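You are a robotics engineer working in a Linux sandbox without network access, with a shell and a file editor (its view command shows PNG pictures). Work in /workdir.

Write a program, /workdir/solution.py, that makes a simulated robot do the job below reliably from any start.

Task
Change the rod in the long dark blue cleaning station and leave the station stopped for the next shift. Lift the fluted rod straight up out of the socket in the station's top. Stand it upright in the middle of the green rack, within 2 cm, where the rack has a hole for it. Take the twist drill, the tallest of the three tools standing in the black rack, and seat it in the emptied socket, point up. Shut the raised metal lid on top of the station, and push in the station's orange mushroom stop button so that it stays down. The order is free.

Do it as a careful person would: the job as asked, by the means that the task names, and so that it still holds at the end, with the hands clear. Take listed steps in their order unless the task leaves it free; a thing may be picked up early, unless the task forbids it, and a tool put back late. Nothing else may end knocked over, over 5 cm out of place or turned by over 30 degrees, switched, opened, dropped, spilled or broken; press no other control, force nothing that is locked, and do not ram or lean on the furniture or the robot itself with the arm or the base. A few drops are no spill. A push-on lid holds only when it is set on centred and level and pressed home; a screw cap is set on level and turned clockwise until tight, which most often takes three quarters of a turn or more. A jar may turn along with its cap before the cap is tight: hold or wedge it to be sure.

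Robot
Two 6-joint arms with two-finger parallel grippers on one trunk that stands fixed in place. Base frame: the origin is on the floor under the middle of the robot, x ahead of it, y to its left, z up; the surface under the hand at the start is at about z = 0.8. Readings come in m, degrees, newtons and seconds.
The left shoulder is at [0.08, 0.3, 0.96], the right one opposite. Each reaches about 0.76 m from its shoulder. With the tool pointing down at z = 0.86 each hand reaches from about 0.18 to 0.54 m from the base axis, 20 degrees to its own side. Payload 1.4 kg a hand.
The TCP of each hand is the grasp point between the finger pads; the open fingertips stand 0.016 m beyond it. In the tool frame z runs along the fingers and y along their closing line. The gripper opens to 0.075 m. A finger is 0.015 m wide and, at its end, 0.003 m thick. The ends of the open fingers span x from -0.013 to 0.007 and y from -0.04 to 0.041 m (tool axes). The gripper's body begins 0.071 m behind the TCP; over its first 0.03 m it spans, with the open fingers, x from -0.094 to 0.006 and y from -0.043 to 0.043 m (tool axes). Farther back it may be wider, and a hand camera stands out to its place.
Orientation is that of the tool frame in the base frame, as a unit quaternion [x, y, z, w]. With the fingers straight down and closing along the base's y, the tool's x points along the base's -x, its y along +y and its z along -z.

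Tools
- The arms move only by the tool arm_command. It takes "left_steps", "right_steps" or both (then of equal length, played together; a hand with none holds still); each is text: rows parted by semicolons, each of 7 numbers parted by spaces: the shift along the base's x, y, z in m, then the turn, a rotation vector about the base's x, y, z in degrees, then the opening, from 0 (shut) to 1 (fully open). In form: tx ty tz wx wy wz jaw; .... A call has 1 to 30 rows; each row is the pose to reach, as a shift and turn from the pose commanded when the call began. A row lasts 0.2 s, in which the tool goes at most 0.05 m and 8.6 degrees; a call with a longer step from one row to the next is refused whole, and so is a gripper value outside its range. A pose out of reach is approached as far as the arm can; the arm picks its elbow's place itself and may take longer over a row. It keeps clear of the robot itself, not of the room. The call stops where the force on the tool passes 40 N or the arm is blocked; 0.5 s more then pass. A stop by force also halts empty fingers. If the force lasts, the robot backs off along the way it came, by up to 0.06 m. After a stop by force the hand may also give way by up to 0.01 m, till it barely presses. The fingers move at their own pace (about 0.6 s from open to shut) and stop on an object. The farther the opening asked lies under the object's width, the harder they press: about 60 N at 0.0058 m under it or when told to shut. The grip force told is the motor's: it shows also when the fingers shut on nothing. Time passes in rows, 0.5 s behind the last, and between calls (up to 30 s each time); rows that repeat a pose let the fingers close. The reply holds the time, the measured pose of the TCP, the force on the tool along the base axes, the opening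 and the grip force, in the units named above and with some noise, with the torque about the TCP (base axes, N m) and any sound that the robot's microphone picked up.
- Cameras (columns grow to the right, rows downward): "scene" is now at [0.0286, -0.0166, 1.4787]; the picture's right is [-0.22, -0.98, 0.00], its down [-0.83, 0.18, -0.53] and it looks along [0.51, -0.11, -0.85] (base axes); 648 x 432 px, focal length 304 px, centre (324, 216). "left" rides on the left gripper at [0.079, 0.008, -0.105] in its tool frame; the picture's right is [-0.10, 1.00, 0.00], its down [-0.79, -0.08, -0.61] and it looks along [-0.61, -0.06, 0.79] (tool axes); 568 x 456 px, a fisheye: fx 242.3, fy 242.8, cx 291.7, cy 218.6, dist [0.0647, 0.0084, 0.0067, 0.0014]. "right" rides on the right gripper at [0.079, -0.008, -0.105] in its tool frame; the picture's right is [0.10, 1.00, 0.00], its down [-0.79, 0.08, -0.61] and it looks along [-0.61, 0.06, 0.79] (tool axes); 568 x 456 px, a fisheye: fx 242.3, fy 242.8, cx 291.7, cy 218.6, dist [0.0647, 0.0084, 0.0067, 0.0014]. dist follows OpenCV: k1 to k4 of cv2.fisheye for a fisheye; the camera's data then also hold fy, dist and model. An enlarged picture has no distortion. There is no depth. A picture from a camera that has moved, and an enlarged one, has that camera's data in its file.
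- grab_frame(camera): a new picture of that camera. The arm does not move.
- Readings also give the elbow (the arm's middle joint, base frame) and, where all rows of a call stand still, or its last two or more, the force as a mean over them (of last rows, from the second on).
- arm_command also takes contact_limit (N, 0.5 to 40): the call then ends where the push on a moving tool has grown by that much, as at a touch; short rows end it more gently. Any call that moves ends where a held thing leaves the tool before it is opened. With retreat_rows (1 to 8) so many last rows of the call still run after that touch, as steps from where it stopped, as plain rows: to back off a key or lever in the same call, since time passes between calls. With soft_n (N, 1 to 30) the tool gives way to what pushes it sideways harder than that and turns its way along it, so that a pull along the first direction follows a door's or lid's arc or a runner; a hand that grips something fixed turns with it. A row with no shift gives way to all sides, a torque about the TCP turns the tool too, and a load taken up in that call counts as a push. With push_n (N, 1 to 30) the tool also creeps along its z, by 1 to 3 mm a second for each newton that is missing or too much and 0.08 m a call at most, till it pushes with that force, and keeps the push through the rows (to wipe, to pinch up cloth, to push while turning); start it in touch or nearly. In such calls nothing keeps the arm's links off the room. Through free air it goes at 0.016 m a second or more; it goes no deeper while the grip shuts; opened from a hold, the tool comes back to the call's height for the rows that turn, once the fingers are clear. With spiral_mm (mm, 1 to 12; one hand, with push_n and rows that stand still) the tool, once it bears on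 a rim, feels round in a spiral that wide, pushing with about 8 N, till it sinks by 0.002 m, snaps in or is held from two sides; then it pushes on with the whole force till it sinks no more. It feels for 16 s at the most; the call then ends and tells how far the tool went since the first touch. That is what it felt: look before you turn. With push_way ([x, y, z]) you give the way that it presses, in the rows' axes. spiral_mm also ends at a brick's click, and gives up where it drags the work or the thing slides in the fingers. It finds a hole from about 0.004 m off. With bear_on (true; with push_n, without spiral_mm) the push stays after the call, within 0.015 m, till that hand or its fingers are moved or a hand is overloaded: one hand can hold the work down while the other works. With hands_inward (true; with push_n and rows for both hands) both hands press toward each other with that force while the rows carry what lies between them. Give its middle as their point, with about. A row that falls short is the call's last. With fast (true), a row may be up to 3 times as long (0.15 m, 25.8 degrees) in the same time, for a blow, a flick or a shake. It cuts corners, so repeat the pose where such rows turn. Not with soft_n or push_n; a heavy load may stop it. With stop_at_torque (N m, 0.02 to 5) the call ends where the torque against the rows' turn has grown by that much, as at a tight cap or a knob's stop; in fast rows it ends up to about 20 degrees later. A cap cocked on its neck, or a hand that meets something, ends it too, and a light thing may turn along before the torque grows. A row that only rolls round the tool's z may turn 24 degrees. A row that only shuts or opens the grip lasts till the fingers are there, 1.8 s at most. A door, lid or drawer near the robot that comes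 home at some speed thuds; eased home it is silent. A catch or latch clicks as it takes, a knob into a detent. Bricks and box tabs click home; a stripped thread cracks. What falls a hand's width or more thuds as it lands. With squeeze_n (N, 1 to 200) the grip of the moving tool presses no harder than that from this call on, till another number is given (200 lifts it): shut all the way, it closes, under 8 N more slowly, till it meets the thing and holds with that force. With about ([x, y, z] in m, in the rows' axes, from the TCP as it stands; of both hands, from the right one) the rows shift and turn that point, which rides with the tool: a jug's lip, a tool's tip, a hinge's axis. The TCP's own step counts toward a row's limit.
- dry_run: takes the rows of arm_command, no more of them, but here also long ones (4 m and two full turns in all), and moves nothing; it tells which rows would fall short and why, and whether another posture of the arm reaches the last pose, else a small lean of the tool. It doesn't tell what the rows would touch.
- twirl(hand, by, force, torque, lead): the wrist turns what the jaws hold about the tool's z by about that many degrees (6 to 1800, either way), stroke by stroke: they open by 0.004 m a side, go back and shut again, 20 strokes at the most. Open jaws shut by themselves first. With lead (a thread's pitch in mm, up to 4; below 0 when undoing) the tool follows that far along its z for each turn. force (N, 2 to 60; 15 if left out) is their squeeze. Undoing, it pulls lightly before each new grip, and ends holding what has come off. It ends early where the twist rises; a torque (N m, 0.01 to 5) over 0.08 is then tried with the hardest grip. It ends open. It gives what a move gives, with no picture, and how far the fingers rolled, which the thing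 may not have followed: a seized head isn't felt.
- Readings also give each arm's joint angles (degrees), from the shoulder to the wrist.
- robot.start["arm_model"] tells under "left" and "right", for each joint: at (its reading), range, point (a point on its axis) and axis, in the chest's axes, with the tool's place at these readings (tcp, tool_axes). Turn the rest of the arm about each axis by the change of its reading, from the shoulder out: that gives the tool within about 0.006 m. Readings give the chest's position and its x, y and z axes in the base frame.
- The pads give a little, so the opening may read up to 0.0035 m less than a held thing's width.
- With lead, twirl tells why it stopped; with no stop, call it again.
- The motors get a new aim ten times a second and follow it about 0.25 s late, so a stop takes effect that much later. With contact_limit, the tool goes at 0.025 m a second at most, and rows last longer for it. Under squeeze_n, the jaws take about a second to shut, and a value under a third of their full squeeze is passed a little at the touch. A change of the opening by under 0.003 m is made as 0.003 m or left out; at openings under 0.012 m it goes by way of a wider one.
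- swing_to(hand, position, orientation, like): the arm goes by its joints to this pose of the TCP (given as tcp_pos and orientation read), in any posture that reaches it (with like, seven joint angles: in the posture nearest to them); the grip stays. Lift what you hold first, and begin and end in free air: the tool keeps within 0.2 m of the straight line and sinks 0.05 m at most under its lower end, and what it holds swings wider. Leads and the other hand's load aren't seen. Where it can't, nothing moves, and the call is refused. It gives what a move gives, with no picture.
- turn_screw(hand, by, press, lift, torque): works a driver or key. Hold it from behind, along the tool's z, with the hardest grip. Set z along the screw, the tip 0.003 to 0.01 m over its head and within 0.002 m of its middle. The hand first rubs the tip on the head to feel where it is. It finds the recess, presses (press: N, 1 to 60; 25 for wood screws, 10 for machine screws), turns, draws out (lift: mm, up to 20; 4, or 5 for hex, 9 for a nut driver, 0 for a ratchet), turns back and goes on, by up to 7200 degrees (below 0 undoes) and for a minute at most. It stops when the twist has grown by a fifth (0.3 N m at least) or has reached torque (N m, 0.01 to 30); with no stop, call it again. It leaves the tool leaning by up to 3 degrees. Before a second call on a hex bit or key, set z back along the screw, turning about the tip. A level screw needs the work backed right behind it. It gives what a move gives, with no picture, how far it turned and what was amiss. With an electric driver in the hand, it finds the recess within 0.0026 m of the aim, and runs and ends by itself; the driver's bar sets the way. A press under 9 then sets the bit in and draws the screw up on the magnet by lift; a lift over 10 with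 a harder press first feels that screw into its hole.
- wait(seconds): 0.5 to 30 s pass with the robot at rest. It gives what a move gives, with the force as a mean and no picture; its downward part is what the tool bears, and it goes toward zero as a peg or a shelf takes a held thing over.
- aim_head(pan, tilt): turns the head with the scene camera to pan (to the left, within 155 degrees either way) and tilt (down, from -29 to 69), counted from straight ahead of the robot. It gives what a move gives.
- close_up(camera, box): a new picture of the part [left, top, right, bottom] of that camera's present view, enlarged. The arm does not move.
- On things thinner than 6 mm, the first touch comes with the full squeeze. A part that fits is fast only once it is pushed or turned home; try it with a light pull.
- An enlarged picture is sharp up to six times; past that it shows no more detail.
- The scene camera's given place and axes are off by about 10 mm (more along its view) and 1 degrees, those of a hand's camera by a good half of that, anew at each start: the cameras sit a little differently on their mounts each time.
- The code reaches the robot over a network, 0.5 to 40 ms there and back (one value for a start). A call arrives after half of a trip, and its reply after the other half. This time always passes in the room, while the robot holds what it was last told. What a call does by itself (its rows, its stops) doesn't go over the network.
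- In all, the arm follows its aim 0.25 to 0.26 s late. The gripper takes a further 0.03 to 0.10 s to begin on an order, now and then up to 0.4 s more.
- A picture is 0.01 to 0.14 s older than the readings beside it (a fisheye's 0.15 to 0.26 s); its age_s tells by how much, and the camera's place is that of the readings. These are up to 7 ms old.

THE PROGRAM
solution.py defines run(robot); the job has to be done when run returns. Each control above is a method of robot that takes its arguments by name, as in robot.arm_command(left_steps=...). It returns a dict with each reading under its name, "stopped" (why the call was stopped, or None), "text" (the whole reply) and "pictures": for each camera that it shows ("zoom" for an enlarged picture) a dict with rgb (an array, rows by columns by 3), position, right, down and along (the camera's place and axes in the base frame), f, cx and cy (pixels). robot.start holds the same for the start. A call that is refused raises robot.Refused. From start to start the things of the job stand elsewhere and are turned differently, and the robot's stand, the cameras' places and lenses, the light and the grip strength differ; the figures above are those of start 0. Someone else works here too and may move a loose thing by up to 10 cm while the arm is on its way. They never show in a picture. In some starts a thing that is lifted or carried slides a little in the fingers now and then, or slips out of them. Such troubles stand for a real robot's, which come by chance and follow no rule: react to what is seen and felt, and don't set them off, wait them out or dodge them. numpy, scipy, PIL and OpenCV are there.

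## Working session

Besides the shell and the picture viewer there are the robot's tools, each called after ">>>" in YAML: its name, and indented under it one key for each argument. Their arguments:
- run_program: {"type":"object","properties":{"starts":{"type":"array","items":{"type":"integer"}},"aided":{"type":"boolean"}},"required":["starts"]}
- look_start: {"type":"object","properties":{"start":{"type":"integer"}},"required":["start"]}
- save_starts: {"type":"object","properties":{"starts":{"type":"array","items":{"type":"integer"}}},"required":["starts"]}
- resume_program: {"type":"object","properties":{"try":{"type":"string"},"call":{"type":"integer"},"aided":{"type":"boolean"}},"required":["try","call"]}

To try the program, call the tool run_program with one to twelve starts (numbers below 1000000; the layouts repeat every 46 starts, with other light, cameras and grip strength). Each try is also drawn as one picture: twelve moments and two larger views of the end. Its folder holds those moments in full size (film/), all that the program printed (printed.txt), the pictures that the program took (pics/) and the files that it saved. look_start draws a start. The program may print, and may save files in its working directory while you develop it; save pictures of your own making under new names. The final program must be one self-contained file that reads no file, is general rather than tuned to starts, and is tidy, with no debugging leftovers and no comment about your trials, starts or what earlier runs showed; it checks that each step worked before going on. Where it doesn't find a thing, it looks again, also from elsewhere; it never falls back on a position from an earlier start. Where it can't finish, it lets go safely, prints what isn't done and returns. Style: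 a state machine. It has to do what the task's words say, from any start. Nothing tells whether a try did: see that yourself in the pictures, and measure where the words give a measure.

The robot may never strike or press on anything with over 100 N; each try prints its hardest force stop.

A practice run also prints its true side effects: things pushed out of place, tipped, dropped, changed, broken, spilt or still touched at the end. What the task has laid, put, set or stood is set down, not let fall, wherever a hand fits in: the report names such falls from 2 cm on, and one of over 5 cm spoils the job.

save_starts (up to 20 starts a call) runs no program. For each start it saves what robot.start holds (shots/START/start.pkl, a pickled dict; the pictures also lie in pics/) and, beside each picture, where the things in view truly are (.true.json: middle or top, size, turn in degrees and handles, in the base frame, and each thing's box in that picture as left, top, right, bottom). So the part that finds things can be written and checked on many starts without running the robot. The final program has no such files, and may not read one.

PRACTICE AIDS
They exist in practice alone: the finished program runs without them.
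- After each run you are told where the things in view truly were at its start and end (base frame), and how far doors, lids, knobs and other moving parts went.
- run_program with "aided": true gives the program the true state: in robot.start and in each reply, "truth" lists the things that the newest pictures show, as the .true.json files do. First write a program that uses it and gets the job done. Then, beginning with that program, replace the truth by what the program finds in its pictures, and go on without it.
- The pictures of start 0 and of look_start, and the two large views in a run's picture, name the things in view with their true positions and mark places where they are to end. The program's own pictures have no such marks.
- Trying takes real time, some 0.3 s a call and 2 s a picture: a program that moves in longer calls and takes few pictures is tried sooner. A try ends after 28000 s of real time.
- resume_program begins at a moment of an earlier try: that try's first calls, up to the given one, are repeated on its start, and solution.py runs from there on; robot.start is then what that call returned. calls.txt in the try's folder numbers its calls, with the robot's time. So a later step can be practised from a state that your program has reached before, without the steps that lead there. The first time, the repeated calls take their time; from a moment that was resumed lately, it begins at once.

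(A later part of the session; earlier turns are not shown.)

```bash
cd /workdir; cat src/p3_arm.py src/p4_plan.py
```

```text
class Rig:
    """The robot with its latest readings, what it has heard, and its head camera."""

    def __init__(self, robot):
        self.robot = robot
        self.readings = dict(robot.start)
        self.sounds = []

    def call(self, name, **arguments):
        try:
            reply = getattr(self.robot, name)(**arguments)
        except self.robot.Refused as refusal:
            raise Trouble(f'{name} was refused: {refusal}') from refusal
        self.readings.update(reply)
        self.sounds += [line for line in reply['text'].splitlines() if line.startswith('heard')]
        return reply

    def heard(self, sound):
        return any(sound in line for line in self.sounds)

    def picture(self, camera, box=None):
        if box is None:
            return View(self.call('grab_frame', camera=camera)['pictures'][camera])
        return View(self.call('close_up', camera=camera, box=box)['pictures']['zoom'])

    def head(self, pan, tilt):
        self.call('aim_head', pan=float(pan), tilt=float(tilt))
        return self.picture('scene')


class Arm:
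    """One arm with its camera. Poses are true ones, as far as the camera has told the errors of the readings."""

    def __init__(self, rig, name):
        self.rig, self.name = rig, name
        self.side = 1 if name == 'left' else -1
        self.signs = np.array([-self.side, 1, 1, 1, -self.side, -self.side])
        self.bias = np.zeros(6)
        self.mount = np.zeros(3)
        self.evidence = []
        self.aim = self.read()
        self.way = np.zeros(6)
        self.load, self.bearer = 0.0, np.zeros(3)
        self.opening = FULL_OPENING
        self.lens = View(rig.robot.start['pictures'][name]).carried(self.tool().inverse())

    def read(self):
        """The motors' angles, sharpened by the finer reading of the TCP."""
        told = np.array(self.rig.readings[self.name + '_joint angles'])[[0, 1, 3, 4, 5, 6]]
        q = np.radians(told - [0, 0, 0, 0, 90, 0]) * self.signs
        tcp = chain(self.side, q)[0].origin
        shifts = jacobian(self.side, q, tcp)[:3]
        miss = self.rig.readings[self.name + '_tcp_pos'] - tcp
        return q + shifts.T @ np.linalg.solve(shifts @ shifts.T + 0.01 * np.eye(3), miss)

    def joints(self):
        return self.read() + self.bias

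    def tool(self, q=None):
        return chain(self.side, self.joints() if q is None else q)[0]

    def width(self):
        return self.rig.readings[self.name + '_grip_width']

    def look(self, points=None, least=95):
        """A picture from the hand, enlarged round the points if there are any."""
        tool = self.tool() * Frame(self.mount)
        box = None if points is None else self.lens.carried(tool).box(points, least)
        return self.rig.picture(self.name, box).carried(tool * self.tool(self.read()).inverse())

    def would_see(self, tool, points):
        lens = self.lens.carried(tool * Frame(self.mount))
        return lens.shows(lens.project(points)).all()

    def find_camera(self):
        """Looks at the open fingertips against the ceiling, to tell where the camera really sits."""
        shade = 0
        for index, (swivel, wrist) in enumerate([(40, -15), (40, -27), (30, -5), (50, -35), (20, -20)]):
            self.swing(np.radians([swivel * self.side, -20, 100, wrist, 0, 0]))
            tool = self.tool()
            view = self.look(tool(FINGERTIPS * [1, 1.5, 1]))
            bright = cv2.GaussianBlur(view.rgb.max(-1), (0, 0), 0.7)
            shade = np.maximum(shade, bright / np.percentile(bright[:len(bright) // 2], 25))
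            tips = find_fingertips(shade, view.project(tool(FINGERTIPS.mean(0)))[0]) if index else None
            if tips is not None:
                fit = least_squares(lambda shift: (view.project(tool(FINGERTIPS - shift)) - tips).ravel(), np.zeros(3))
                if np.abs(fit.fun).max() < 4 and np.linalg.norm(fit.x) < 0.045:
                    self.mount = fit.x
                    return
        raise Trouble(f'the {self.name} fingertips were not made out')

    def learn(self, frame, height):
        """Works a level thing of known height, just seen, into the joints' errors; gives its frame anew."""
        seen = self.tool().inverse() * frame
        moves = jacobian(self.side, self.joints(), frame.origin)[[4, 3, 2]] * [[1], [-1], [1]]
        misses = np.r_[-frame.up[:2], height - frame.origin[2]] + moves @ self.bias
        self.evidence.append(np.c_[moves, misses] / [[0.008], [0.008], [0.002]])
        rows = np.vstack(self.evidence + [np.c_[np.diag(1 / np.radians([1, 1, 1, 2, 2, 2])), np.zeros(6)]])
        self.bias = np.linalg.lstsq(rows[:, :6], rows[:, 6], rcond=None)[0]
        seen = self.tool() * seen
        return Frame(seen.origin, align(frame.up, seen.up) @ frame.axes)

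    def play(self, aims):
        """Sends these motor aims as rows, split where a step is too long. Tells why it stopped, if it did."""
        rows, aims = [], [np.clip(aim, JOINT_LOW, JOINT_HIGH) for aim in aims]
        for last, aim in zip([self.aim] + aims, aims):
            for parts in itertools.count(1):
                steps = [last + (aim - last) * k / parts for k in range(parts + 1)]
                hops = [self.tool(a).inverse() * self.tool(b) for a, b in zip(steps, steps[1:])]
                if all(np.linalg.norm(h.origin) < 0.045 and np.linalg.norm(rotvec(h.axes)) < 0.14 for h in hops):
                    break
            rows += steps[1:]
        for first in range(0, len(rows), 30):
            start, batch = self.tool(self.aim), rows[first:first + 30]
            table = [[*(tool.origin - start.origin), *np.degrees(rotvec(tool.axes @ start.axes.T)),
                      self.opening / FULL_OPENING] for tool in map(self.tool, batch)]
            text = '; '.join(' '.join(f'{value:.6f}' for value in row) for row in table)
            stopped = self.rig.call('arm_command', **{self.name + '_steps': text})['stopped']
            if stopped:
                self.aim, self.way, self.load = self.read(), np.zeros(6), 0.0
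                return stopped
            self.aim = batch[-1]
        return None

    def move(self, aims):
        stopped = self.play(aims + aims[-1:])
        if stopped:
            raise Trouble(f'the {self.name} arm was stopped: {stopped}')

    def friction(self, q):
        return FRICTION + FRICTION_BY_REACH * np.linalg.norm((self.tool(q).origin - SHOULDER * [1, self.side, 1])[:2])

    def lead(self, q):
        """How far the motors' aim must lie ahead of the joints, for their friction and for the load."""
        give = jacobian(self.side, q, self.tool(q)(self.bearer))[2] / STIFFNESS
        return self.way * self.friction(q) + self.load * give

    def follow(self, path, afresh=False):
        """Takes the joints along a path.

        What the motors now lag beyond their lead is kept up on short moves, and dropped if the move starts afresh.
        """
        at, aims = self.joints(), []
        lag = 0 if afresh else np.clip(self.aim - self.read() - self.lead(at), -0.035, 0.035)
        for q in path:
            moving = np.abs(q - at) > 0.001
            self.way = np.where(moving, np.sign(q - at), self.way)
            at = np.where(moving, q, at)
            aims.append(at - self.bias + lag + self.lead(at))
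        self.move(aims)

    def bear(self, load, bearer=np.zeros(3), rows=3):
        """Makes a point of the tool bear so many newtons, or press down if under zero. Tells of a stop."""
        before = self.lead(self.joints())
        self.load, self.bearer = load, bearer
        change = self.lead(self.joints()) - before
        return self.play([self.aim + change * k / rows for k in range(1, rows + 1)])

    def dip(self):
        """The turn of the shoulder joint that lowers the TCP by one unit."""
        return np.eye(6)[1] / -jacobian(self.side, self.joints(), self.tool().origin)[2, 1]

    def lower(self, depth):
        """Goes on down from a fine position by the shoulder joint alone, so that no joint turns back."""
        self.move([self.aim + self.dip() * depth * part for part in (0.5, 1)])

    def approach(self, aim):
        """Draws back from a motor aim and comes down to it, so that friction and play act alike each time."""
        q, dip = self.joints(), self.dip()
        back = -APPROACH * RUN_UP
        back = back + dip * (jacobian(self.side, q, self.tool().origin)[2] @ back)
        slack, above = 2 * APPROACH * self.friction(q), aim - 0.01 * dip
        self.way = APPROACH
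        self.move([above - slack * (dip != 0), above + back - slack, above + back - slack, above, (above + aim) / 2, aim])

    def steer(self, held, goal, gain=1.0):
        """Brings a held frame nearer to the goal's place and, as far as the arm allows, its up to the goal's."""
        q = self.joints()
        foot = self.tool() * held
        weights = np.array([1, 1, 1, 0.03, 0.03])
        miss = np.r_[goal.origin - foot.origin, np.cross(foot.up, goal.up)[:2]] * weights
        moves = jacobian(self.side, q, foot.origin)[:5] * weights[:, None]
        effort = np.diag([0.02, 0.02, 0.02, 0.015, 0.015, 0.03])
        change = lsq_linear(np.vstack([moves, effort]), np.r_[gain * miss, np.zeros(6)], method='bvls',
                            bounds=(JOINT_LOW - self.aim, JOINT_HIGH - self.aim)).x
        self.approach(self.aim + change + (APPROACH - self.way) * self.friction(q))

    def leeway(self, tool):
        """Degrees left to a joint's limit at a pose, or millimetres to the arm's full stretch, if that is less."""
        q, spare = solve(self.side, tool)
        left = np.r_[np.delete(q - self.bias - JOINT_LOW, 2), JOINT_HIGH - q + self.bias]
        return min(np.degrees(left.min()), 1000 * spare)

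    def reach(self, tool):
        if self.leeway(tool) < -6:
            raise Trouble(f'the {self.name} arm cannot reach {np.round(tool.origin, 3)}')
        return np.clip(solve(self.side, tool)[0], JOINT_LOW + self.bias, JOINT_HIGH + self.bias)

    def line(self, goal, step=0.02):
        """Moves the tool along a straight line."""
        start = self.tool()
        hop = start.inverse() * goal
        change = np.r_[hop.origin, rotvec(hop.axes)]
        count = int(max(np.linalg.norm(change[:3]) / step, np.linalg.norm(change[3:]) / 0.09)) + 1
        self.follow([self.reach(start.moved(change * k / count)) for k in range(1, count + 1)])

    def arrive(self, goal, step=0.02):
        """Moves along a straight line, and makes up for what the soft joints fall short."""
        for _ in range(3):
            self.line(goal, step)
            if np.linalg.norm(self.tool().origin - goal.origin) < 0.005:
                break

    def swing(self, *goals):
        """Moves all joints evenly to each set of angles in turn, easing in and out."""
        path = []
        for start, goal in zip((self.joints(),) + goals, goals):
            count = int(np.abs(goal - start).max() / 0.07) + 2
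            path += [start + (goal - start) * (1 - np.cos(np.pi * k / count)) / 2 for k in range(1, count + 1)]
        self.follow(path, afresh=True)

    def grip(self, opening):
        self.opening = opening
        self.play([self.aim] * 5)

    def anchor(self, q):
        """Swings to these motor angles by the robot's own planner, which makes the aim known exactly."""
        tool = self.tool(q)
        told = np.degrees(q * self.signs) + [0, 0, 0, 0, 90, 0]
        self.rig.call('swing_to', hand=self.name, position=tool.origin.tolist(),
                      orientation=Rotation.from_matrix(tool.axes).as_quat().tolist(),
                      like=np.insert(told, 2, 0.0).tolist())
        self.aim, self.way = q.copy(), np.zeros(6)
ROD_WEIGHT = 1.0
GAINS = (1.0, 1.0, 0.7, 0.5, 0.5, 0.5, 0.5)
TIP = FINGERTIPS.mean(0)

# Balls (x, y, z, radius in the tool frame) that cover the camera, its stalk, the gripper and the fingers.
HAND_BALLS = np.array([[0.085, 0, -0.113, 0.015], [0.06, 0, -0.11, 0.012], [0.035, 0, -0.11, 0.012],
                       *([-0.005, y, -0.085, 0.02] for y in (-0.045, -0.015, 0.015, 0.045)),
                       *([-0.005, y, -0.045, 0.014] for y in (-0.025, 0.025)),
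                       *([-0.002, y, z, 0.009] for y in (-0.015, 0.015) for z in (-0.018, 0.007)),
                       [-0.03, 0, -0.13, 0.04], [-0.044, 0, -0.19, 0.04]])


def grasp(height, pitch, ahead=0.0):
    """The frame of a rod's foot in the tool frame, when fingers of this pitch hold it at a height, ahead of the TCP."""
    axes = facing(0, pitch).T
    return Frame(ahead * UP - height * axes[:, 2], axes)


def headed(frame, heading):
    """The frame with the same place and up, and its x along a heading."""
    return Frame(frame.origin, align(UP, frame.up) @ spin(2, np.radians(heading)))


def bearing(side, point):
    """The heading from a shoulder to a point."""
    return np.degrees(np.arctan2(point[1] - SHOULDER[1] * side, point[0] - SHOULDER[0]))


def folded(swivel):
    return np.r_[swivel, np.radians([-20, 115, 50, 0, 0])]


def raised(q, degrees):
    """Joint angles with the hand lifted."""
    return np.clip(q + np.radians([0, -0.3, -1, 0.8, 0, 0]) * degrees, JOINT_LOW + 0.08, JOINT_HIGH - 0.08)


def block(frame, low, high):
    return frame, np.array(low), np.array(high)


def clearance(tool, blocks, balls=HAND_BALLS):
    """The least distance from the balls on the tool to the blocks."""
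    centres = tool(balls[:, :3])
    gaps = [np.linalg.norm(np.maximum(np.maximum(low - frame.local(centres), frame.local(centres) - high), 0), axis=1)
            for frame, low, high in blocks]
    return (np.min(gaps, 0) - balls[:, 3]).min()


@dataclasses.dataclass
class Hole:
    """One hole of a rack, or the socket."""

    holder: object
    index: int

    def mouth(self, heading=0.0):
        frame = self.holder.frame
        return headed(Frame(frame(self.holder.holes[self.index]), frame.axes), heading)

    def pose(self, held, heading, height, back=0.0):
        """The tool's pose with a held rod's foot at a height over the mouth."""
        return self.mouth(heading) * Frame([-back, 0, height]) * held.inverse()

    def hover(self, arm, held, heading, height, lowest=None):
        """The tool's pose over the hole, drawn back as far as the arm's length asks.

        Given a lowest height, it also goes back and down till the camera has the hole in view.
        """
        rim = self.mouth()(circle(8) * self.holder.rim)
        for back in np.arange(0, 0.06, 0.003):
            tool = self.pose(held, heading, height if lowest is None else max(height - 0.6 * back, lowest), back)
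            if solve(arm.side, tool)[1] > 0.003 and (lowest is None or arm.would_see(tool, rim)):
                break
        return tool

    def best_heading(self, arm, held, blocks):
        """The best heading for working a rod at this hole, after its score: under zero where it gets tight."""
        best = (-99.0, 0.0)
        others = [self.holder.frame(self.holder.holes[index]) for index in self.holder.tools if index != self.index]
        for heading in bearing(arm.side, self.mouth().origin) + np.arange(-125, 126, 2.5):
            tools = [self.pose(held, heading, height) for height in (0.006, -self.holder.depth)]
            room = min(arm.leeway(tool) for tool in tools) - 2
            if room < -15:
                continue
            tools.append(self.hover(arm, held, heading, 0.022, 0.012))
            gap = min(clearance(tool, blocks) for tool in tools)
            score = min(room, 1000 * gap, 10) + min(gap, 0.04) * 50 - abs(solve(arm.side, tools[0])[0][4])
            for ahead, beside, _ in map(self.mouth(heading).local, others):
                score -= max(0.0, 1 - abs(beside) / 0.022) * (8 if ahead < 0 else 3)
            best = max(best, (score, heading))
        return best


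@dataclasses.dataclass
class Piece:
    """A rod that has to go from its home into another hole. Its hole is the one where it was last worked at."""

    name: str
    length: float
    grip_height: float
    home: Hole = None
    goal: Hole = None
    hole: Hole = None
```

```bash
cd /workdir; cat src/p5_job.py
```

```text
class Job:
    """The state machine. Each state is a method that checks its own work and gives the next state."""

    def __init__(self, robot):
        self.rig = Rig(robot)
        self.arms = [Arm(self.rig, 'left'), Arm(self.rig, 'right')]
        self.worker = None
        self.green, self.black, self.socket = Rack('green rack', 3, True), Rack('black rack', 4, False), Socket()
        self.button = None
        self.rod, self.drill = Piece('rod', 0.1, 0.084), Piece('drill', 0.089, 0.077)
        self.piece, self.held = None, None
        self.agenda = [self.begin, self.survey, self.press_button, self.inspect, self.shut_lid,
                       self.choose_rod, self.choose_drill, self.finish]
        self.done, self.failures = set(), collections.Counter()

    # ---- getting about ----

    def nearer(self, point):
        return self.arms[int(point[1] < 0)]

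    def blocks(self, but=None):
        """What the hands must keep clear of, but for the tool in one hole."""
        station = self.socket.frame
        found = [block(Frame([0, 0, 0]), [0, -2, 0], [2, 2, TABLE + 0.016]),
                 block(Frame([0, 0, 0]), [-1, -0.45, 0], [0.17, 0.45, 0.89]),
                 block(station, [-0.087, -0.46, -0.1], [0.2, 0.45, 0.0]),
                 block(self.button, [-0.025, -0.05, 0], [0.15, 0.05, CAP_HEIGHT])]
        if 'lid' not in self.done:
            found.append(block(station, [-0.02, -0.07, 0], [0.065, -0.02, 0.145]))
        found += [block(rack.frame, [*-rack.half, -0.04], [*rack.half, 0]) for rack in (self.green, self.black)]
        for holder in (self.green, self.black, self.socket):
            found += [block(Hole(holder, index).mouth(), [-ROD_RADIUS, -ROD_RADIUS, 0], [ROD_RADIUS, ROD_RADIUS, height])
                      for index, height in holder.tools.items()
                      if Hole(holder, index) != but]
        return found

    def balls(self, arm):
        """The balls that cover a hand and what it holds."""
        if not self.held or arm is not self.worker:
            return HAND_BALLS
        return np.vstack([HAND_BALLS, np.c_[self.held(np.outer([0, 0.02, 0.04, 0.06], UP)), np.full(4, 0.008)]])

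    def travel(self, arm, goal):
        """Takes an arm to these joint angles over the things on the bench, by the shortest way that is clear."""
        start, blocks, balls = arm.joints(), self.blocks(), self.balls(arm)
        if abs(start[0]) > 1.3 and start[1] < -0.3:
            arm.swing(folded(goal[0]))
            start = arm.joints()

        def gap(stops):
            return min(clearance(arm.tool(a + (b - a) * part), blocks, balls)
                       for a, b in zip([start] + stops, stops) for part in np.linspace(0, 1, 16))

        enough = min(0.035, *(clearance(arm.tool(q), blocks, balls) - 0.002 for q in (start, goal)))
        ways = [[goal]] + [[raised(start, by), raised(goal, by), goal] for by in (12, 25)]
        arm.swing(*max(ways, key=lambda stops: min(gap(stops), enough)))

    def park(self, arm):
        if abs(arm.joints()[0]) < 1.3:
            self.travel(arm, folded(arm.joints()[0]))
        arm.swing(folded(1.4 * arm.side))

    def view_from(self, arm, point, stands):
        """Goes to the first stand (heading, pitch, way back, height) that the arm reaches with ease."""
        for heading, pitch, back, height in stands:
            tool = Frame(point - back * level(heading) + height * UP, facing(heading, pitch))
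            if arm.leeway(tool) > 4:
                return self.travel(arm, arm.reach(tool))
        raise Trouble(f'the {arm.name} hand cannot get a view of {np.round(point, 2)}')

    def withdraw(self):
        """Lifts each hand that is near something straight off it."""
        for arm in self.arms:
            for _ in range(8):
                if not self.button or clearance(arm.tool(), self.blocks(), self.balls(arm)) > 0.025:
                    break
                with contextlib.suppress(Trouble):
                    arm.line(self.lifted(arm, 0.015), step=0.004)

    def lifted(self, arm, rise):
        """The tool's pose so much higher, and nearer to the shoulder if the arm's length asks it."""
        tool = arm.tool().shifted(rise * UP)
        short = max(0.002 - solve(arm.side, tool)[1], 0)
        return tool.shifted(-short * level(bearing(arm.side, tool.origin)))

    # ---- looking ----

    def search(self, rack):
        """Finds a rack with the head, sweeping the bench."""
        for tilt_by, x in ((0, 0.36), (6, 0.45), (-6, 0.28)):
            for y in sorted((0.0, 0.3, -0.3, 0.6, -0.6), key=lambda y: abs(y - rack.frame.origin[1])):
                near = Frame([x, y, RACK_TOP], rack.frame.axes)
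                view = self.rig.head(np.degrees(np.arctan2(y, x)), min(62 - 25 * abs(y) + tilt_by, 68))
                view = self.rig.picture('scene', view.box(near(circle(16) * 0.24), 120))
                frame = rack.find(view, near, 0.26, 0.15, FROM_HEAD)
                if frame:
                    view = self.rig.picture('scene', self.rig.picture('scene').box(frame(rack.holes * 2.4), 110))
                    frame = rack.refine(view, frame, (0.004, 0.004, 0.01), FROM_HEAD)
                if frame:
                    rack.frame, rack.overview = frame, (view, frame)
                    return
        raise Trouble(f'the {rack.name} was not found')

    def sight_rack(self, rack):
        """Looks at a rack from above with the hand's camera. Gives the picture and the rack's frame in it."""
        arm = self.worker
        for attempt, back in enumerate((0.03, 0.1, 0.03, 0.06)):
            if attempt == 2:
                self.park(arm)
                self.search(rack)
            middle = rack.frame.origin
            heading = bearing(arm.side, middle) + (0, 20, -20)[self.failures.total() % 3]
            self.view_from(arm, middle, [(heading, pitch, back, 0.145 + back / 2) for pitch in (60, 70, 80, 90, 45)])
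            frame = rack.find(arm.look(), rack.frame, 0.19, 0.4, LOOSE)
            if frame:
                view = arm.look(frame(rack.holes * 1.5) + np.array([0, 0.08])[:, None, None] * UP)
                frame = rack.refine(view, frame, (0.003, 0.003, 0.006), LOOSE)
            if frame:
                print('DBG sighted', rack.name, np.round(1000 * (frame.origin - rack.frame.origin)))
                rack.frame = frame
                return view, frame
        raise Trouble(f'the {rack.name} is not where it was seen')

    def sight_station(self, arm, near, finder, size):
        """Finds the socket's ring or the button's disc with the hand's camera."""
        heading = bearing(arm.side, near.origin)
        for aside, height in ((0.035, 0.14), (-0.035, 0.12), (0.0, 0.16)):
            self.view_from(arm, near.origin + arm.side * aside * level(heading + 90),
                           [(heading, pitch, back, height) for back in (0.11, 0.14, 0.17) for pitch in (35, 28)])
            frame = finder(arm.look(near(circle(8) * 0.1)), near, 0.08, LOOSE)
            frame = frame and finder(arm.look(frame(circle(8) * size)), frame, 0.01, LOOSE)
            if frame:
                return frame
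        raise Trouble('a part of the station is not where it was expected')

    def sight(self, holder):
        if holder is self.socket:
            holder.frame = self.sight_station(self.worker, holder.frame, holder.find, 0.03)
        else:
            self.sight_rack(holder)

    def track(self, holder, must=True):
        """Follows the socket or a rack from close by. Gives the picture, or None if it was not made out."""
        near = holder.frame
        around = near(holder.holes[:, None] + circle(8) * 0.022)
        view = self.worker.look(np.vstack([*around, near(0.02 * UP)]))
        for reach in ((0.004, 0.003, 0.004), (0.014, 0.01, 0.014)):
            frame = holder.refine(view, near, reach, TIGHT if holder is self.socket else LOOSE)
            if frame:
                holder.frame = frame
                return view
        if must:
            raise Trouble(f'the {holder.name} was lost from view')
        return None

    # ---- handling rods ----

    def holding(self):
        return 0.005 < self.worker.width() < 0.013

    def check_hold(self):
        if not self.holding():
            raise Trouble('the fingers hold nothing')

    def plan_grasp(self, hole):
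        """The heading and the grasp for the piece in a hole, such that it can be set into its goal as well."""
        arm, piece, blocks, plans = self.worker, self.piece, self.blocks(hole), []
        for pitch, ahead in [(pitch, 0.0) for pitch in np.arange(25, 9, -2.5)] + [(15, 0.005), (12.5, 0.005)]:
            held = grasp(piece.grip_height, pitch, ahead)
            (here, heading), (there, _) = (h.best_heading(arm, held, blocks) for h in (hole, piece.goal))
            plans.append((min(here, there, 8) + 0.1 * pitch - 600 * ahead, heading, held))
        _, heading, held = max(plans, key=lambda plan: plan[0])
        print('DBG plan', np.round([p[0] for p in plans], 1), round(heading - bearing(arm.side, hole.mouth().origin)))
        return heading, held

    def take(self, hole):
        """Lifts the piece straight out of a hole."""
        arm, depth = self.worker, hole.holder.depth
        heading, held = self.plan_grasp(hole)
        arm.grip(hole.holder.opening)
        self.travel(arm, arm.reach(hole.hover(arm, held, heading, 0.055)))
        arm.arrive(hole.hover(arm, held, heading, 0.016, 0.004))
        self.track(hole.holder)
        arm.line(hole.pose(held, heading, 0.008 - depth), step=0.008)
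        for gain in GAINS:
            self.track(hole.holder, must=False)
            bottom = hole.mouth(heading) * Frame(-depth * UP)
            foot = bottom.inverse() * arm.tool() * held
            print('DBG pick', np.round(1000 * foot.origin, 1), np.round(np.degrees(foot.up[:2]), 1))
            if np.abs(foot.origin / [0.0025, 0.0015, 0.0025]).max() < 1 and np.abs(foot.up[:2]).max() < 0.035:
                break
            arm.steer(held, bottom, gain)
        arm.grip(0.0)
        if not self.holding():
            arm.grip(hole.holder.opening)
            raise Trouble(f'the fingers missed the {self.piece.name}')
        self.track(hole.holder, must=False)
        found = arm.tool().inverse() * hole.mouth(heading) * Frame(-depth * UP)
        self.held = Frame(found.origin * [1, 0, 1], align(held.up, unit(found.up * [1, 0, 1])) @ held.axes)
        print('DBG held', arm.width(), np.round(1000 * found.origin, 1), np.round(found.up, 3))
        hole.holder.tools.pop(hole.index, None)
        arm.bear(ROD_WEIGHT)
        for _ in range(6):
            height = self.foot(hole, heading).origin[2]
            print('DBG lift', np.round(1000 * self.foot(hole, heading).origin, 1))
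            if height > 0.003:
                break
            arm.line(arm.tool().shifted(min(0.008 - height, 0.012) * hole.mouth().up), step=0.004)
        arm.line(hole.hover(arm, self.held, heading, 0.06))
        self.check_hold()

    def foot(self, hole, heading):
        """The frame of the held rod's foot, as seen from a hole's mouth."""
        return hole.mouth(heading).inverse() * self.worker.tool() * self.held

    def measure_held(self, play):
        """Tells from a close picture how the rod now sits in the fingers."""
        arm = self.worker
        foot = arm.tool() * self.held
        view = arm.look(foot([[0, 0, -play - 0.004], [0, 0, play + 0.012]]))
        place = Silhouette(view, foot, -play - 0.003, play + 0.008).foot()
        print('DBG slid', place if place is None else np.round(1000 * place, 1))
        if place is None:
            return False
        up = unit(self.held.local(np.zeros(3))[2] * UP - place)
        self.held = self.held * Frame(place, align(UP, up))
        return True

    def come_over(self, hole):
        """Brings the held rod over a hole and measures how it has slid in the fingers. Gives the heading."""
        arm = self.worker
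        for _ in range(3):
            planned = self.held
            score, heading = hole.best_heading(arm, planned, self.blocks())
            print('DBG put', round(score, 1), round(heading - bearing(arm.side, hole.mouth().origin)))
            if score < -8:
                raise Trouble(f'the {hole.holder.name} is out of reach with this grasp')
            self.travel(arm, arm.reach(hole.hover(arm, planned, heading, 0.065)))
            arm.arrive(hole.hover(arm, planned, heading, 0.022, 0.012), step=0.01)
            self.check_hold()
            self.track(hole.holder)
            self.measure_held(0.016)
            if self.held.up @ planned.up > np.cos(0.045):
                break
            arm.line(self.lifted(arm, 0.03))
        return heading

    def find_mouth(self, hole, heading, aim):
        """Steers the held rod's foot to just over a place in a hole's mouth and lowers it. Tells whether it went in."""
        arm = self.worker
        for step, gain in enumerate(GAINS):
            mouth = hole.mouth(heading)
            descent = jacobian(arm.side, arm.joints(), mouth.origin)[:3] @ arm.dip() @ mouth.axes
            arm.steer(self.held, mouth * Frame(aim - (0.005 if step else 0.009) * descent), gain)
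            self.check_hold()
            self.track(hole.holder)
            if not step:
                self.measure_held(0.012)
            foot = self.foot(hole, heading)
            height = foot.origin[2]
            off = foot.origin + max(height, 0) * descent - aim
            print('DBG seek', np.round(1000 * off[:2], 1), np.round(1000 * height, 1), np.round(np.degrees(foot.up[:2]), 1))
            if height < -0.0025 or (np.linalg.norm(off[:2]) < 0.001 and height < 0.01 and np.abs(foot.up[:2]).max() < 0.05):
                break
        above = arm.aim
        for _ in range(4):
            arm.lower(max(height, 0) + 0.0035)
            self.track(hole.holder, must=False)
            before, height = height, self.foot(hole, heading).origin[2]
            print('DBG down', np.round(1000 * self.foot(hole, heading).origin, 1))
            if height < -0.003:
                return True
            if before < 0.001 and height > -0.0012:
                break
        arm.approach(above)
        return False

    def sink(self, hole, heading):
        """Takes the rod's foot down to the bottom of the hole that it is in."""
        arm, stalls, before = self.worker, 0, np.inf
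        while True:
            left = hole.holder.depth + self.foot(hole, heading).origin[2]
            stalls, before = stalls + (left > before - 0.0015), left
            print('DBG seat', np.round(1000 * self.foot(hole, heading).origin, 1))
            if left < 0.002 or stalls > 1:
                break
            arm.line(arm.tool().shifted(-min(left, 0.005) * hole.mouth().up), step=0.004)
        arm.bear(-2.0)
        left = hole.holder.depth + self.foot(hole, heading).origin[2]
        print('DBG pushed', np.round(1000 * self.foot(hole, heading).origin, 1))
        arm.bear(0.0)
        if left > 0.009:
            raise Trouble(f'the {self.piece.name} does not go down in the {hole.holder.name}')

    def put(self, hole):
        """Sets the held piece down to the bottom of a hole, lets go and lifts the hand off it."""
        arm = self.worker
        arm.bear(ROD_WEIGHT, rows=1)
        heading = self.come_over(hole)
        if not any(self.find_mouth(hole, heading, np.array([beyond, 0, 0]) / 1000) for beyond in (0, 0, -1, 0, 1, -1)):
            raise Trouble(f'the hole of the {hole.holder.name} was not found')
        self.sink(hole, heading)
        arm.grip(hole.holder.opening)
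        held, self.held = self.held, None
        hole.holder.tools[hole.index] = self.piece.length - hole.holder.depth
        arm.swing(arm.reach(self.lifted(arm, 0.02)))
        arm.line(hole.hover(arm, held, heading, 0.055))

    def stands_in(self, hole):
        mouth = hole.mouth()
        view = self.worker.look(mouth([[0, 0, 0], [0, 0, 0.02]]))
        return Silhouette(view, mouth, 0.003, 0.016).stands()

    # ---- the states ----

    def next_part(self):
        self.failures.clear()
        return self.agenda.pop(0)

    def begin(self):
        for arm in self.arms:
            arm.grip(FULL_OPENING)
            arm.swing(arm.joints() + np.radians([0, -12, -10, 5, 0, 0]))
            arm.anchor(np.radians([40 * arm.side, -20, 100, -15, 0, 0]))
            arm.find_camera()
            arm.swing(folded(1.4 * arm.side))
        return self.next_part

    def survey(self):
        for pan, tilt in ((0, 48), (-25, 45), (25, 45), (-50, 40), (0, 30)):
            view = self.rig.head(pan, tilt)
            button = find_button(view, Frame([0.7, 0, STATION_TOP]), (0.3, 0.8), FROM_HEAD)
            if button:
                break
        else:
            raise Trouble('the stop button was not found')
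        place = view.meet(view.project(button.origin), Frame(STATION_TOP * UP)) + STATION_TOP * UP
        self.button = Frame(place, spin(2, station_turn(view, place)))
        self.socket.frame = self.button * Frame(BUTTON_TO_SOCKET)
        self.socket.tools[0] = self.rod.length - self.socket.depth
        for rack, beside in ((self.green, 0.05), (self.black, -0.15)):
            rack.frame = Frame([0.35, self.socket.frame.origin[1] + beside, RACK_TOP])
            self.search(rack)
        self.worker = self.nearer(self.socket.frame.origin)
        return self.next_part

    def press_button(self):
        arm = self.nearer(self.button.origin)
        arm.grip(0.0)
        disc = arm.learn(self.sight_station(arm, self.button, find_button, 0.065), STATION_TOP)
        heading = bearing(arm.side, disc.origin)

        def over(height):
            return Frame(disc(height * UP), facing(heading, pitch)) * Frame(-TIP)

        for pitch in (40, 35, 30, 25, 20, 15):
            if arm.leeway(over(0.06)) > 8:
                break
        arm.line(over(CAP_HEIGHT + 0.025))
        view = arm.look(disc(circle(8) * 0.06))
        disc = find_button(view, disc, 0.01, LOOSE) or disc
        print('DBG cap before', cap_height(view, disc), pitch)
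        self.rig.sounds.clear()
        arm.line(over(CAP_HEIGHT - 0.002), step=0.006)
        for force in range(4 + 3 * self.failures.total(), 21, 2):
            if arm.bear(-force, TIP, rows=4) or self.rig.heard('click'):
                break
        print('DBG force', force, self.rig.sounds, disc.local(arm.tool()(TIP)))
        arm.bear(0.0, rows=4)
        arm.swing(arm.reach(over(CAP_HEIGHT + 0.025)))
        view = arm.look(disc(circle(8) * 0.06))
        disc = find_button(view, disc, 0.01, LOOSE)
        down = self.rig.heard('click') or (disc and cap_height(view, disc) < CAP_HEIGHT - 0.7 * CAP_TRAVEL)
        print('DBG cap after', disc and cap_height(view, disc))
        arm.line(arm.tool().shifted(0.04 * UP - 0.1 * level(heading)))
        if not down:
            raise Trouble('the stop button did not stay down')
        self.done.add('button')
        if arm is not self.worker:
            self.park(arm)
        return self.next_part

    def inspect(self):
        """Tells what stands in the racks, and which tool is the drill."""
        if self.failures['inspect']:
            self.park(self.worker)
        for rack in (self.green, self.black):
            if self.failures['inspect']:
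                self.search(rack)
            close = self.sight_rack(rack)
            rack.measure_tools([rack.overview, close])
            rack.frame = self.worker.learn(rack.frame, RACK_TOP)
            print('DBG tools', rack.name, {k: round(float(v), 3) for k, v in rack.tools.items()})
        heights = sorted(self.black.tools.values())
        if len(heights) < 2 or heights[-1] - heights[-2] < 0.007:
            raise Trouble('no tool in the black rack is plainly the tallest')
        self.drill.home = Hole(self.black, max(self.black.tools, key=self.black.tools.get))
        return self.next_part

    def shut_lid(self):
        arm = self.worker
        arm.grip(0.0)
        self.sight(self.socket)
        self.socket.frame = arm.learn(self.socket.frame, STATION_TOP)

        def at(x, y, z):
            """The fingertips at a place by the socket, or as near as the arm is long."""
            place = self.socket.frame([x, y, z])
            tool = Frame(place, facing(bearing(arm.side, place), 8)) * Frame(-TIP)
            return tool * Frame(min(solve(arm.side, tool)[1] - 0.002, 0) * UP)

        arm.line(at(-0.09, -0.005, 0.085))
        self.rig.sounds.clear()
        arm.line(at(-0.04, -0.005, 0.106))
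        arm.line(at(-0.002, -0.012, 0.106), step=0.01)
        for y, z in ((-0.065, 0.1), (-0.095, 0.088), (-0.11, 0.08), (-0.12, 0.072), (-0.13, 0.066)):
            arm.line(at(-0.002, y, z), step=0.008)
            print('DBG lid', y, self.rig.sounds)
            if self.rig.heard('click'):
                break
        arm.line(at(-0.06, -0.06, 0.11))
        if not self.rig.heard('click'):
            raise Trouble('the lid did not fall shut')
        self.done.add('lid')
        return self.next_part

    def choose_rod(self):
        self.piece = self.rod
        self.rod.hole = self.rod.home = Hole(self.socket, 0)
        self.rod.goal = Hole(self.green, 4)
        return self.take_piece

    def choose_drill(self):
        if self.socket.tools or not self.drill.home:
            return self.next_part
        self.piece = self.drill
        self.drill.hole, self.drill.goal = self.drill.home, Hole(self.socket, 0)
        self.sight(self.black)
        return self.take_piece

    def take_piece(self):
        self.take(self.piece.hole)
        return self.set_piece

    def set_piece(self):
        goal = self.piece.goal
        if goal.holder is not self.socket or self.failures:
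            self.sight(goal.holder)
        self.piece.hole = goal
        self.put(goal)
        return self.find_piece

    def put_back(self):
        """Returns the piece to where it came from, for a fresh grasp."""
        self.sight(self.piece.home.holder)
        self.piece.hole = self.piece.home
        self.put(self.piece.home)
        return self.find_piece

    def find_piece(self):
        """Looks whether the piece stands where it was last worked at, or in a hole nearby."""
        piece, last = self.piece, self.piece.hole
        holder = last.holder
        holder.tools[last.index] = piece.length - holder.depth
        self.sight(holder)
        del holder.tools[last.index]
        free = [Hole(holder, index) for index in range(len(holder.holes)) if index not in holder.tools]
        for hole in sorted(free, key=lambda hole: hole != last):
            if self.stands_in(hole):
                piece.hole, holder.tools[hole.index] = hole, piece.length - holder.depth
                if hole != piece.goal:
                    return self.take_piece
                self.done.add(piece.name)
                return self.next_part
        print(f'The {piece.name} does not stand in the {holder.name}.')
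        return self.next_part

    def finish(self):
        for arm in self.arms:
            self.park(arm)
        return None

    def after_trouble(self, state):
        """The state to go on with: the same once more, a way round the trouble, or the next part of the job."""
        self.failures[state.__name__] += 1
        if self.held and not self.holding():
            self.held, self.worker.load = None, 0.0
        self.withdraw()
        if state in (self.begin, self.survey, self.finish):
            return state if self.failures.total() < 3 else None
        if state in (self.press_button, self.inspect, self.shut_lid, self.choose_drill):
            return state if self.failures.total() < 4 else self.next_part
        if self.failures.total() > 8:
            return self.next_part
        if self.held:
            return self.put_back if state == self.set_piece and self.failures['set_piece'] % 2 == 0 else self.set_piece
        return self.find_piece


def run(robot):
    job = Job(robot)
    state = job.next_part
    while state:
        print('DBG state', state.__name__)
        try:
            state = state()
        except Trouble as trouble:
            print(f'{state.__name__}: {trouble}')
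            state = job.after_trouble(state)
    for part, left in (('button', 'the stop button is not pressed'), ('lid', 'the lid is not shut'),
                       ('rod', 'the rod is not in the green rack'), ('drill', 'the drill is not in the socket')):
        if part not in job.done:
            print(f'Not done: {left}.')
```

```bash
cd /workdir; for s in 4 9; do echo == $s; cat runs/025_start$s/dbg.txt; cat runs/025_start$s/calls.txt | cut -c1-200 | head -40; ls runs/025_start$s/pics | head -30; done; cat dev/pv.py
```

```text
== 4
0 DBG state next_part
0 DBG state begin
13 begin: the left fingertips were not made out
13 DBG state begin
26 begin: the left fingertips were not made out
26 DBG state begin
39 begin: the left fingertips were not made out
39 Not done: the stop button is not pressed.
39 Not done: the lid is not shut.
39 Not done: the rod is not in the green rack.
39 Not done: the drill is not in the socket.
1 1.6 s arm_command
2 3.1 s arm_command
3 4.4 s swing_to
4 5.5 s arm_command
5 5.6 s close_up
6 7.4 s arm_command
7 7.4 s close_up
8 9.7 s arm_command
9 9.7 s close_up
10 12.3 s arm_command
11 12.3 s close_up
12 15.0 s arm_command
13 15.0 s close_up
14 16.6 s arm_command
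15 18.6 s arm_command
16 19.5 s swing_to
17 20.7 s arm_command
18 20.8 s close_up
19 22.4 s arm_command
20 22.4 s close_up
21 24.6 s arm_command
22 24.6 s close_up
23 27.2 s arm_command
24 27.3 s close_up
25 29.9 s arm_command
26 29.9 s close_up
27 31.6 s arm_command
28 33.5 s arm_command
29 34.5 s swing_to
30 35.6 s arm_command
31 35.7 s close_up
32 37.5 s arm_command
33 37.5 s close_up
34 39.9 s arm_command
35 39.9 s close_up
36 42.5 s arm_command
37 42.6 s close_up
38 45.2 s arm_command
39 45.2 s close_up
000_left.json
000_left.png
000_right.json
000_right.png
000_scene.json
000_scene.png
006_zoom.json
006_zoom.png
008_zoom.json
008_zoom.png
010_zoom.json
010_zoom.png
013_zoom.json
013_zoom.png
015_zoom.json
015_zoom.png
021_zoom.json
021_zoom.png
023_zoom.json
023_zoom.png
026_zoom.json
026_zoom.png
028_zoom.json
028_zoom.png
031_zoom.json
031_zoom.png
037_zoom.json
037_zoom.png
039_zoom.json
039_zoom.png
== 9
0 DBG state next_part
0 DBG state begin
21 begin: the right fingertips were not made out
21 DBG state begin
42 begin: the right fingertips were not made out
42 DBG state begin
63 begin: the right fingertips were not made out
63 Not done: the stop button is not pressed.
63 Not done: the lid is not shut.
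63 Not done: the rod is not in the green rack.
63 Not done: the drill is not in the socket.
1 1.6 s arm_command
2 3.1 s arm_command
3 4.3 s swing_to
4 5.5 s arm_command
5 5.5 s close_up
6 7.1 s arm_command
7 7.2 s close_up
8 12.2 s arm_command
9 13.7 s arm_command
10 15.3 s arm_command
11 16.6 s swing_to
12 17.7 s arm_command
13 17.7 s close_up
14 19.5 s arm_command
15 19.6 s close_up
16 21.8 s arm_command
17 21.8 s close_up
18 24.4 s arm_command
19 24.4 s close_up
20 27.0 s arm_command
21 27.1 s close_up
22 28.6 s arm_command
23 30.2 s arm_command
24 31.4 s swing_to
25 32.5 s arm_command
26 32.5 s close_up
27 34.3 s arm_command
28 34.4 s close_up
29 39.4 s arm_command
30 40.9 s arm_command
31 42.8 s arm_command
32 43.8 s swing_to
33 45.0 s arm_command
34 45.0 s close_up
35 46.6 s arm_command
36 46.6 s close_up
37 48.8 s arm_command
38 48.9 s close_up
39 51.5 s arm_command
40 51.5 s close_up
000_left.json
000_left.png
000_right.json
000_right.png
000_scene.json
000_scene.png
006_zoom.json
006_zoom.png
008_zoom.json
008_zoom.png
016_zoom.json
016_zoom.png
018_zoom.json
018_zoom.png
020_zoom.json
020_zoom.png
023_zoom.json
023_zoom.png
025_zoom.json
025_zoom.png
031_zoom.json
031_zoom.png
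033_zoom.json
033_zoom.png
041_zoom.json
041_zoom.png
043_zoom.json
043_zoom.png
045_zoom.json
045_zoom.png
import sys
from walk import *
# pv.py out cols scale run:call ...
out,cols,scale=sys.argv[1],int(sys.argv[2]),float(sys.argv[3]);ims=[];cache={}
for a in sys.argv[4:]:
    run,calls=a.split(':')
    if run not in cache:cache[run]=load('/workdir/runs/'+run)[1]
    for c in calls.split(','):
        n,kw,r=cache[run][int(c)-1]
        for cam,p in unpack(r)['pictures'].items():
            im=np.ascontiguousarray(p['rgb'][...,::-1]);s=scale*570/im.shape[1];im=cv2.resize(im,None,fx=s,fy=s,interpolation=cv2.INTER_AREA)
            cv2.putText(im,f'{run}:{c}',(4,14),0,0.45,(0,255,255),1);ims.append(im)
H=max(i.shape[0] for i in ims);W=max(i.shape[1] for i in ims)
sheet=np.zeros((H*((len(ims)+cols-1)//cols),W*cols,3),np.uint8)
for k,i in enumerate(ims):sheet[k//cols*H:k//cols*H+i.shape[0],k%cols*W:k%cols*W+i.shape[1]]=i
cv2.imwrite('/workdir/'+out,sheet)
```

```bash
cd /workdir; cat runs/025_start11/dbg.txt | cut -c1-220
```

```text
0 DBG state next_part
0 DBG state begin
16 DBG state next_part
16 DBG state survey
18 DBG disc 0.82 0.62
23 DBG holes [ 7 15 16 16 16 16 16 16 16] [-0.8 -0.4  5.5]
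28 DBG holes [16 16  7 16 16  6 16 16 16 10 16 16] [-3.1  1.6  7.5]
28 DBG state next_part
28 DBG state press_button
32 DBG disc 0.83 0.48
33 DBG disc 0.82 0.7
35 DBG disc 0.82 0.69
35 DBG cap before 0.03080000000000005 40
39 DBG force 8 ['heard: click'] [-0.0002 -0.0014  0.0235]
42 DBG disc 0.79 0.68
42 DBG cap after 0.02460000000000003
45 DBG state next_part
45 DBG state inspect
50 DBG holes [ 5 14 14 14 14 15 14 15 15] [ 0.3 -0.1  0.7]
50 DBG sighted green rack [ 10.  23. -24.]
50 DBG tools green rack {0: 0.047}
53 DBG holes [12 13  6  0 15  4 12 10  3  7 14 13] [ 0.9 -1.  -0.6]
53 DBG sighted black rack [ 36.  20. -13.]
53 DBG tools black rack {2: 0.049, 4: 0.081, 5: 0.062, 9: 0.048}
53 DBG state next_part
53 DBG state shut_lid
56 DBG ring 0.86 [14.8 -7.2 -8. ]
56 DBG ring 0.43 [-7.4  6.8  1.7]
56 DBG ring 0.18 [-10.3   9.9   8.3]
57 DBG ring 0.86 [-4.5 -0.2  2.8]
57 DBG ring 0.19 [11.5 -3.7 -8.8]
61 DBG lid -0.065 []
62 DBG lid -0.095 []
63 DBG lid -0.11 ['heard: click']
64 DBG state next_part
64 DBG state choose_rod
64 DBG state take_piece
64 DBG plan [-96.5 -96.8 -97.   -5.9   0.6   5.9  -0.2   2.2   4. ] 0
69 DBG ring 0.71 [ 1.1 -3.2  1.9]
71 DBG ring 0.64 [-2.4 -3.6 -0.2]
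71 DBG pick [ 1.2  4.7 12.6] [ 0.1 -0.2]
73 DBG ring 0.67 [-0.   3.8 -2.8]
73 DBG pick [ 1.  -3.8  3.5] [0.6 0.2]
75 DBG ring 0.68 [0.3 0.1 1.9]
75 DBG pick [ 0.2 -1.  -2.5] [1.1 0. ]
77 DBG ring 0.64 [ 0.5 -0.  -0.2]
77 DBG pick [-2.2  0.2 -6.1] [1.6 0. ]
79 DBG ring 0.67 [-0.2 -0.2  0.3]
79 DBG pick [-0.6 -0.  -0.3] [ 1.  -0.2]
81 DBG ring 0.69 [-0.  -0.   0.1]
81 DBG held 0.0086 [81.6 -0.3 18.5] [-0.973  0.002 -0.233]
82 DBG lift [  0.9   0.2 -17.2]
83 DBG lift [ 0.5  0.8 -7.3]
84 DBG lift [1.5 0.8 9.1]
85 DBG state set_piece
88 DBG holes [ 5 13 14 13  1 14  1 14 15] [-0.8  0.1  2.4]
88 DBG sighted green rack [ 2. -6. -2.]
89 DBG put 5.1 0
92 DBG holes [ 8 16  0 15 15 16 12 12 16] [-1.1 -2.5  1.8]
93 DBG foot 1.0 1.01 [0.9583 0.8013]
93 DBG slid [ 1.1  0.3 -8.1]
95 DBG holes [ 7 16  0 14 15 16  8 13 16] [ 0.6  0.3 -0.3]
96 DBG foot 1.0 1.0 [1.0016 0.8786]
96 DBG slid [ 0.5 -0.4 -0.2]
96 DBG seek [ 1.8 -0.7] 9.8 [-0.5 -0.6]
98 DBG holes [ 8 16  7 13 13 15  6 14 15] [0.1 0.1 0.2]
98 DBG seek [-1.2 -0.3] 2.3 [ 0.8 -0.2]
100 DBG holes [ 8 16  3 14 15 15  6 14 15] [-0.2  0.2 -0.4]
100 DBG seek [-0.6  0.1] 4.6 [ 0.3 -0.3]
102 DBG holes [ 8 15 16 13  8 15  6 14 13] [-0.  -0.6  0.3]
102 DBG down [-0.5  0.3 -2.8]
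104 DBG holes [ 8 15 16 13  9 15  6 13 13] [0.4 0.5 0. ]
104 DBG down [-0.6 -0.1 -4.6]
104 DBG seat [-0.6 -0.1 -4.6]
105 DBG seat [-0.6  0.1 -9.5]
106 DBG seat [ -0.7  -0.  -14.2]
107 DBG seat [ -0.7   0.1 -19.5]
108 DBG seat [ -0.8   0.1 -24. ]
109 DBG seat [ -0.8   0.2 -26.4]
110 DBG pushed [ -1.8   0.  -27.6]
114 DBG state find_piece
117 DBG holes [ 5 13 15 14  6 15 12 15 15] [-0.5  0.1  2.1]
117 DBG sighted green rack [ 0.  2. -2.]
118 DBG stands [0.9541 0.9174] [np.float64(-5.1), np.float64(4.8)]
118 DBG state next_part
118 DBG state choose_drill
121 DBG holes [10 11  5  0 12  7 14 11 11  7 14 12] [ 1.2 -0.3 -0.2]
121 DBG sighted black rack [ 2. -3.  1.]
121 DBG state take_piece
121 DBG plan [-96.5 -96.8  -8.4  -1.7   4.5  -1.   -7.    3.5  -2.9] 30
125 DBG holes [15 15  7  0 15  6 12 14 16  5 15 10] [-4.1 -0.4  1.2]
127 DBG holes [6 0 1 2 6 1 4 2 7 2 8 4] [ 3.2 -3.2  1.2]
127 DBG holes [4 0 2 5 8 0 3 3 7 1 3 4] [-0.8 -4.5  1.5]
127 DBG pick [ 0.5 -0.1  8.8] [-0.3  0.1]
129 DBG holes [ 0 11  7  6  6  9  4  7  8  9  7  7] [-24.6 -14.6  -0.1]
129 DBG holes [ 2 11  6  3  6  9  6  6  7  8  8  7] [-35.8 -17.8   0. ]
129 DBG pick [0.5 0.7 0.1] [ 0.3 -0.1]
131 take_piece: the fingers missed the drill
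136 DBG state find_piece
139 DBG holes [12 13  5  0 14  6 12 12 12  8 15 14] [ 0.9 -0.4  0.2]
139 DBG sighted black rack [ 7.  4. -0.]
140 DBG stands [0.0737 0.1579] [np.float64(-4.7), np.float64(9.4)]
141 DBG stands [0.0795 0.125 ] [np.float64(-5.2), np.float64(8.1)]
142 DBG stands [0.125  0.1354] [np.float64(-5.3), np.float64(5.1)]
143 DBG stands [0. 0.] []
144 DBG stands [0.1122 0.1327] [np.float64(-4.4), np.float64(4.9)]
145 DBG stands [0.1064 0.1489] [np.float64(-5.2), np.float64(5.2)]
146 DBG stands [0.8673 0.1837] [np.float64(-2.8), np.float64(9.4)]
147 DBG stands [0.1064 0.0851] [np.float64(-4.8), np.float64(3.7)]
148 DBG stands [0.0854 0.1098] [np.float64(-4.9), np.float64(4.9)]
148 The drill does not stand in the black rack.
148 DBG state next_part
148 DBG state finish
152 Not done: the drill is not in the socket.
```

```bash
cd /workdir/dev; python3 pv.py pics/m.png 5 0.55 025_start4:5,7,9,11,13 025_start9:13,15,17,19,21; python3 pv.py pics/m2.png 3 1.0 025_start11:28,53,139
```

```text
(no output)
```

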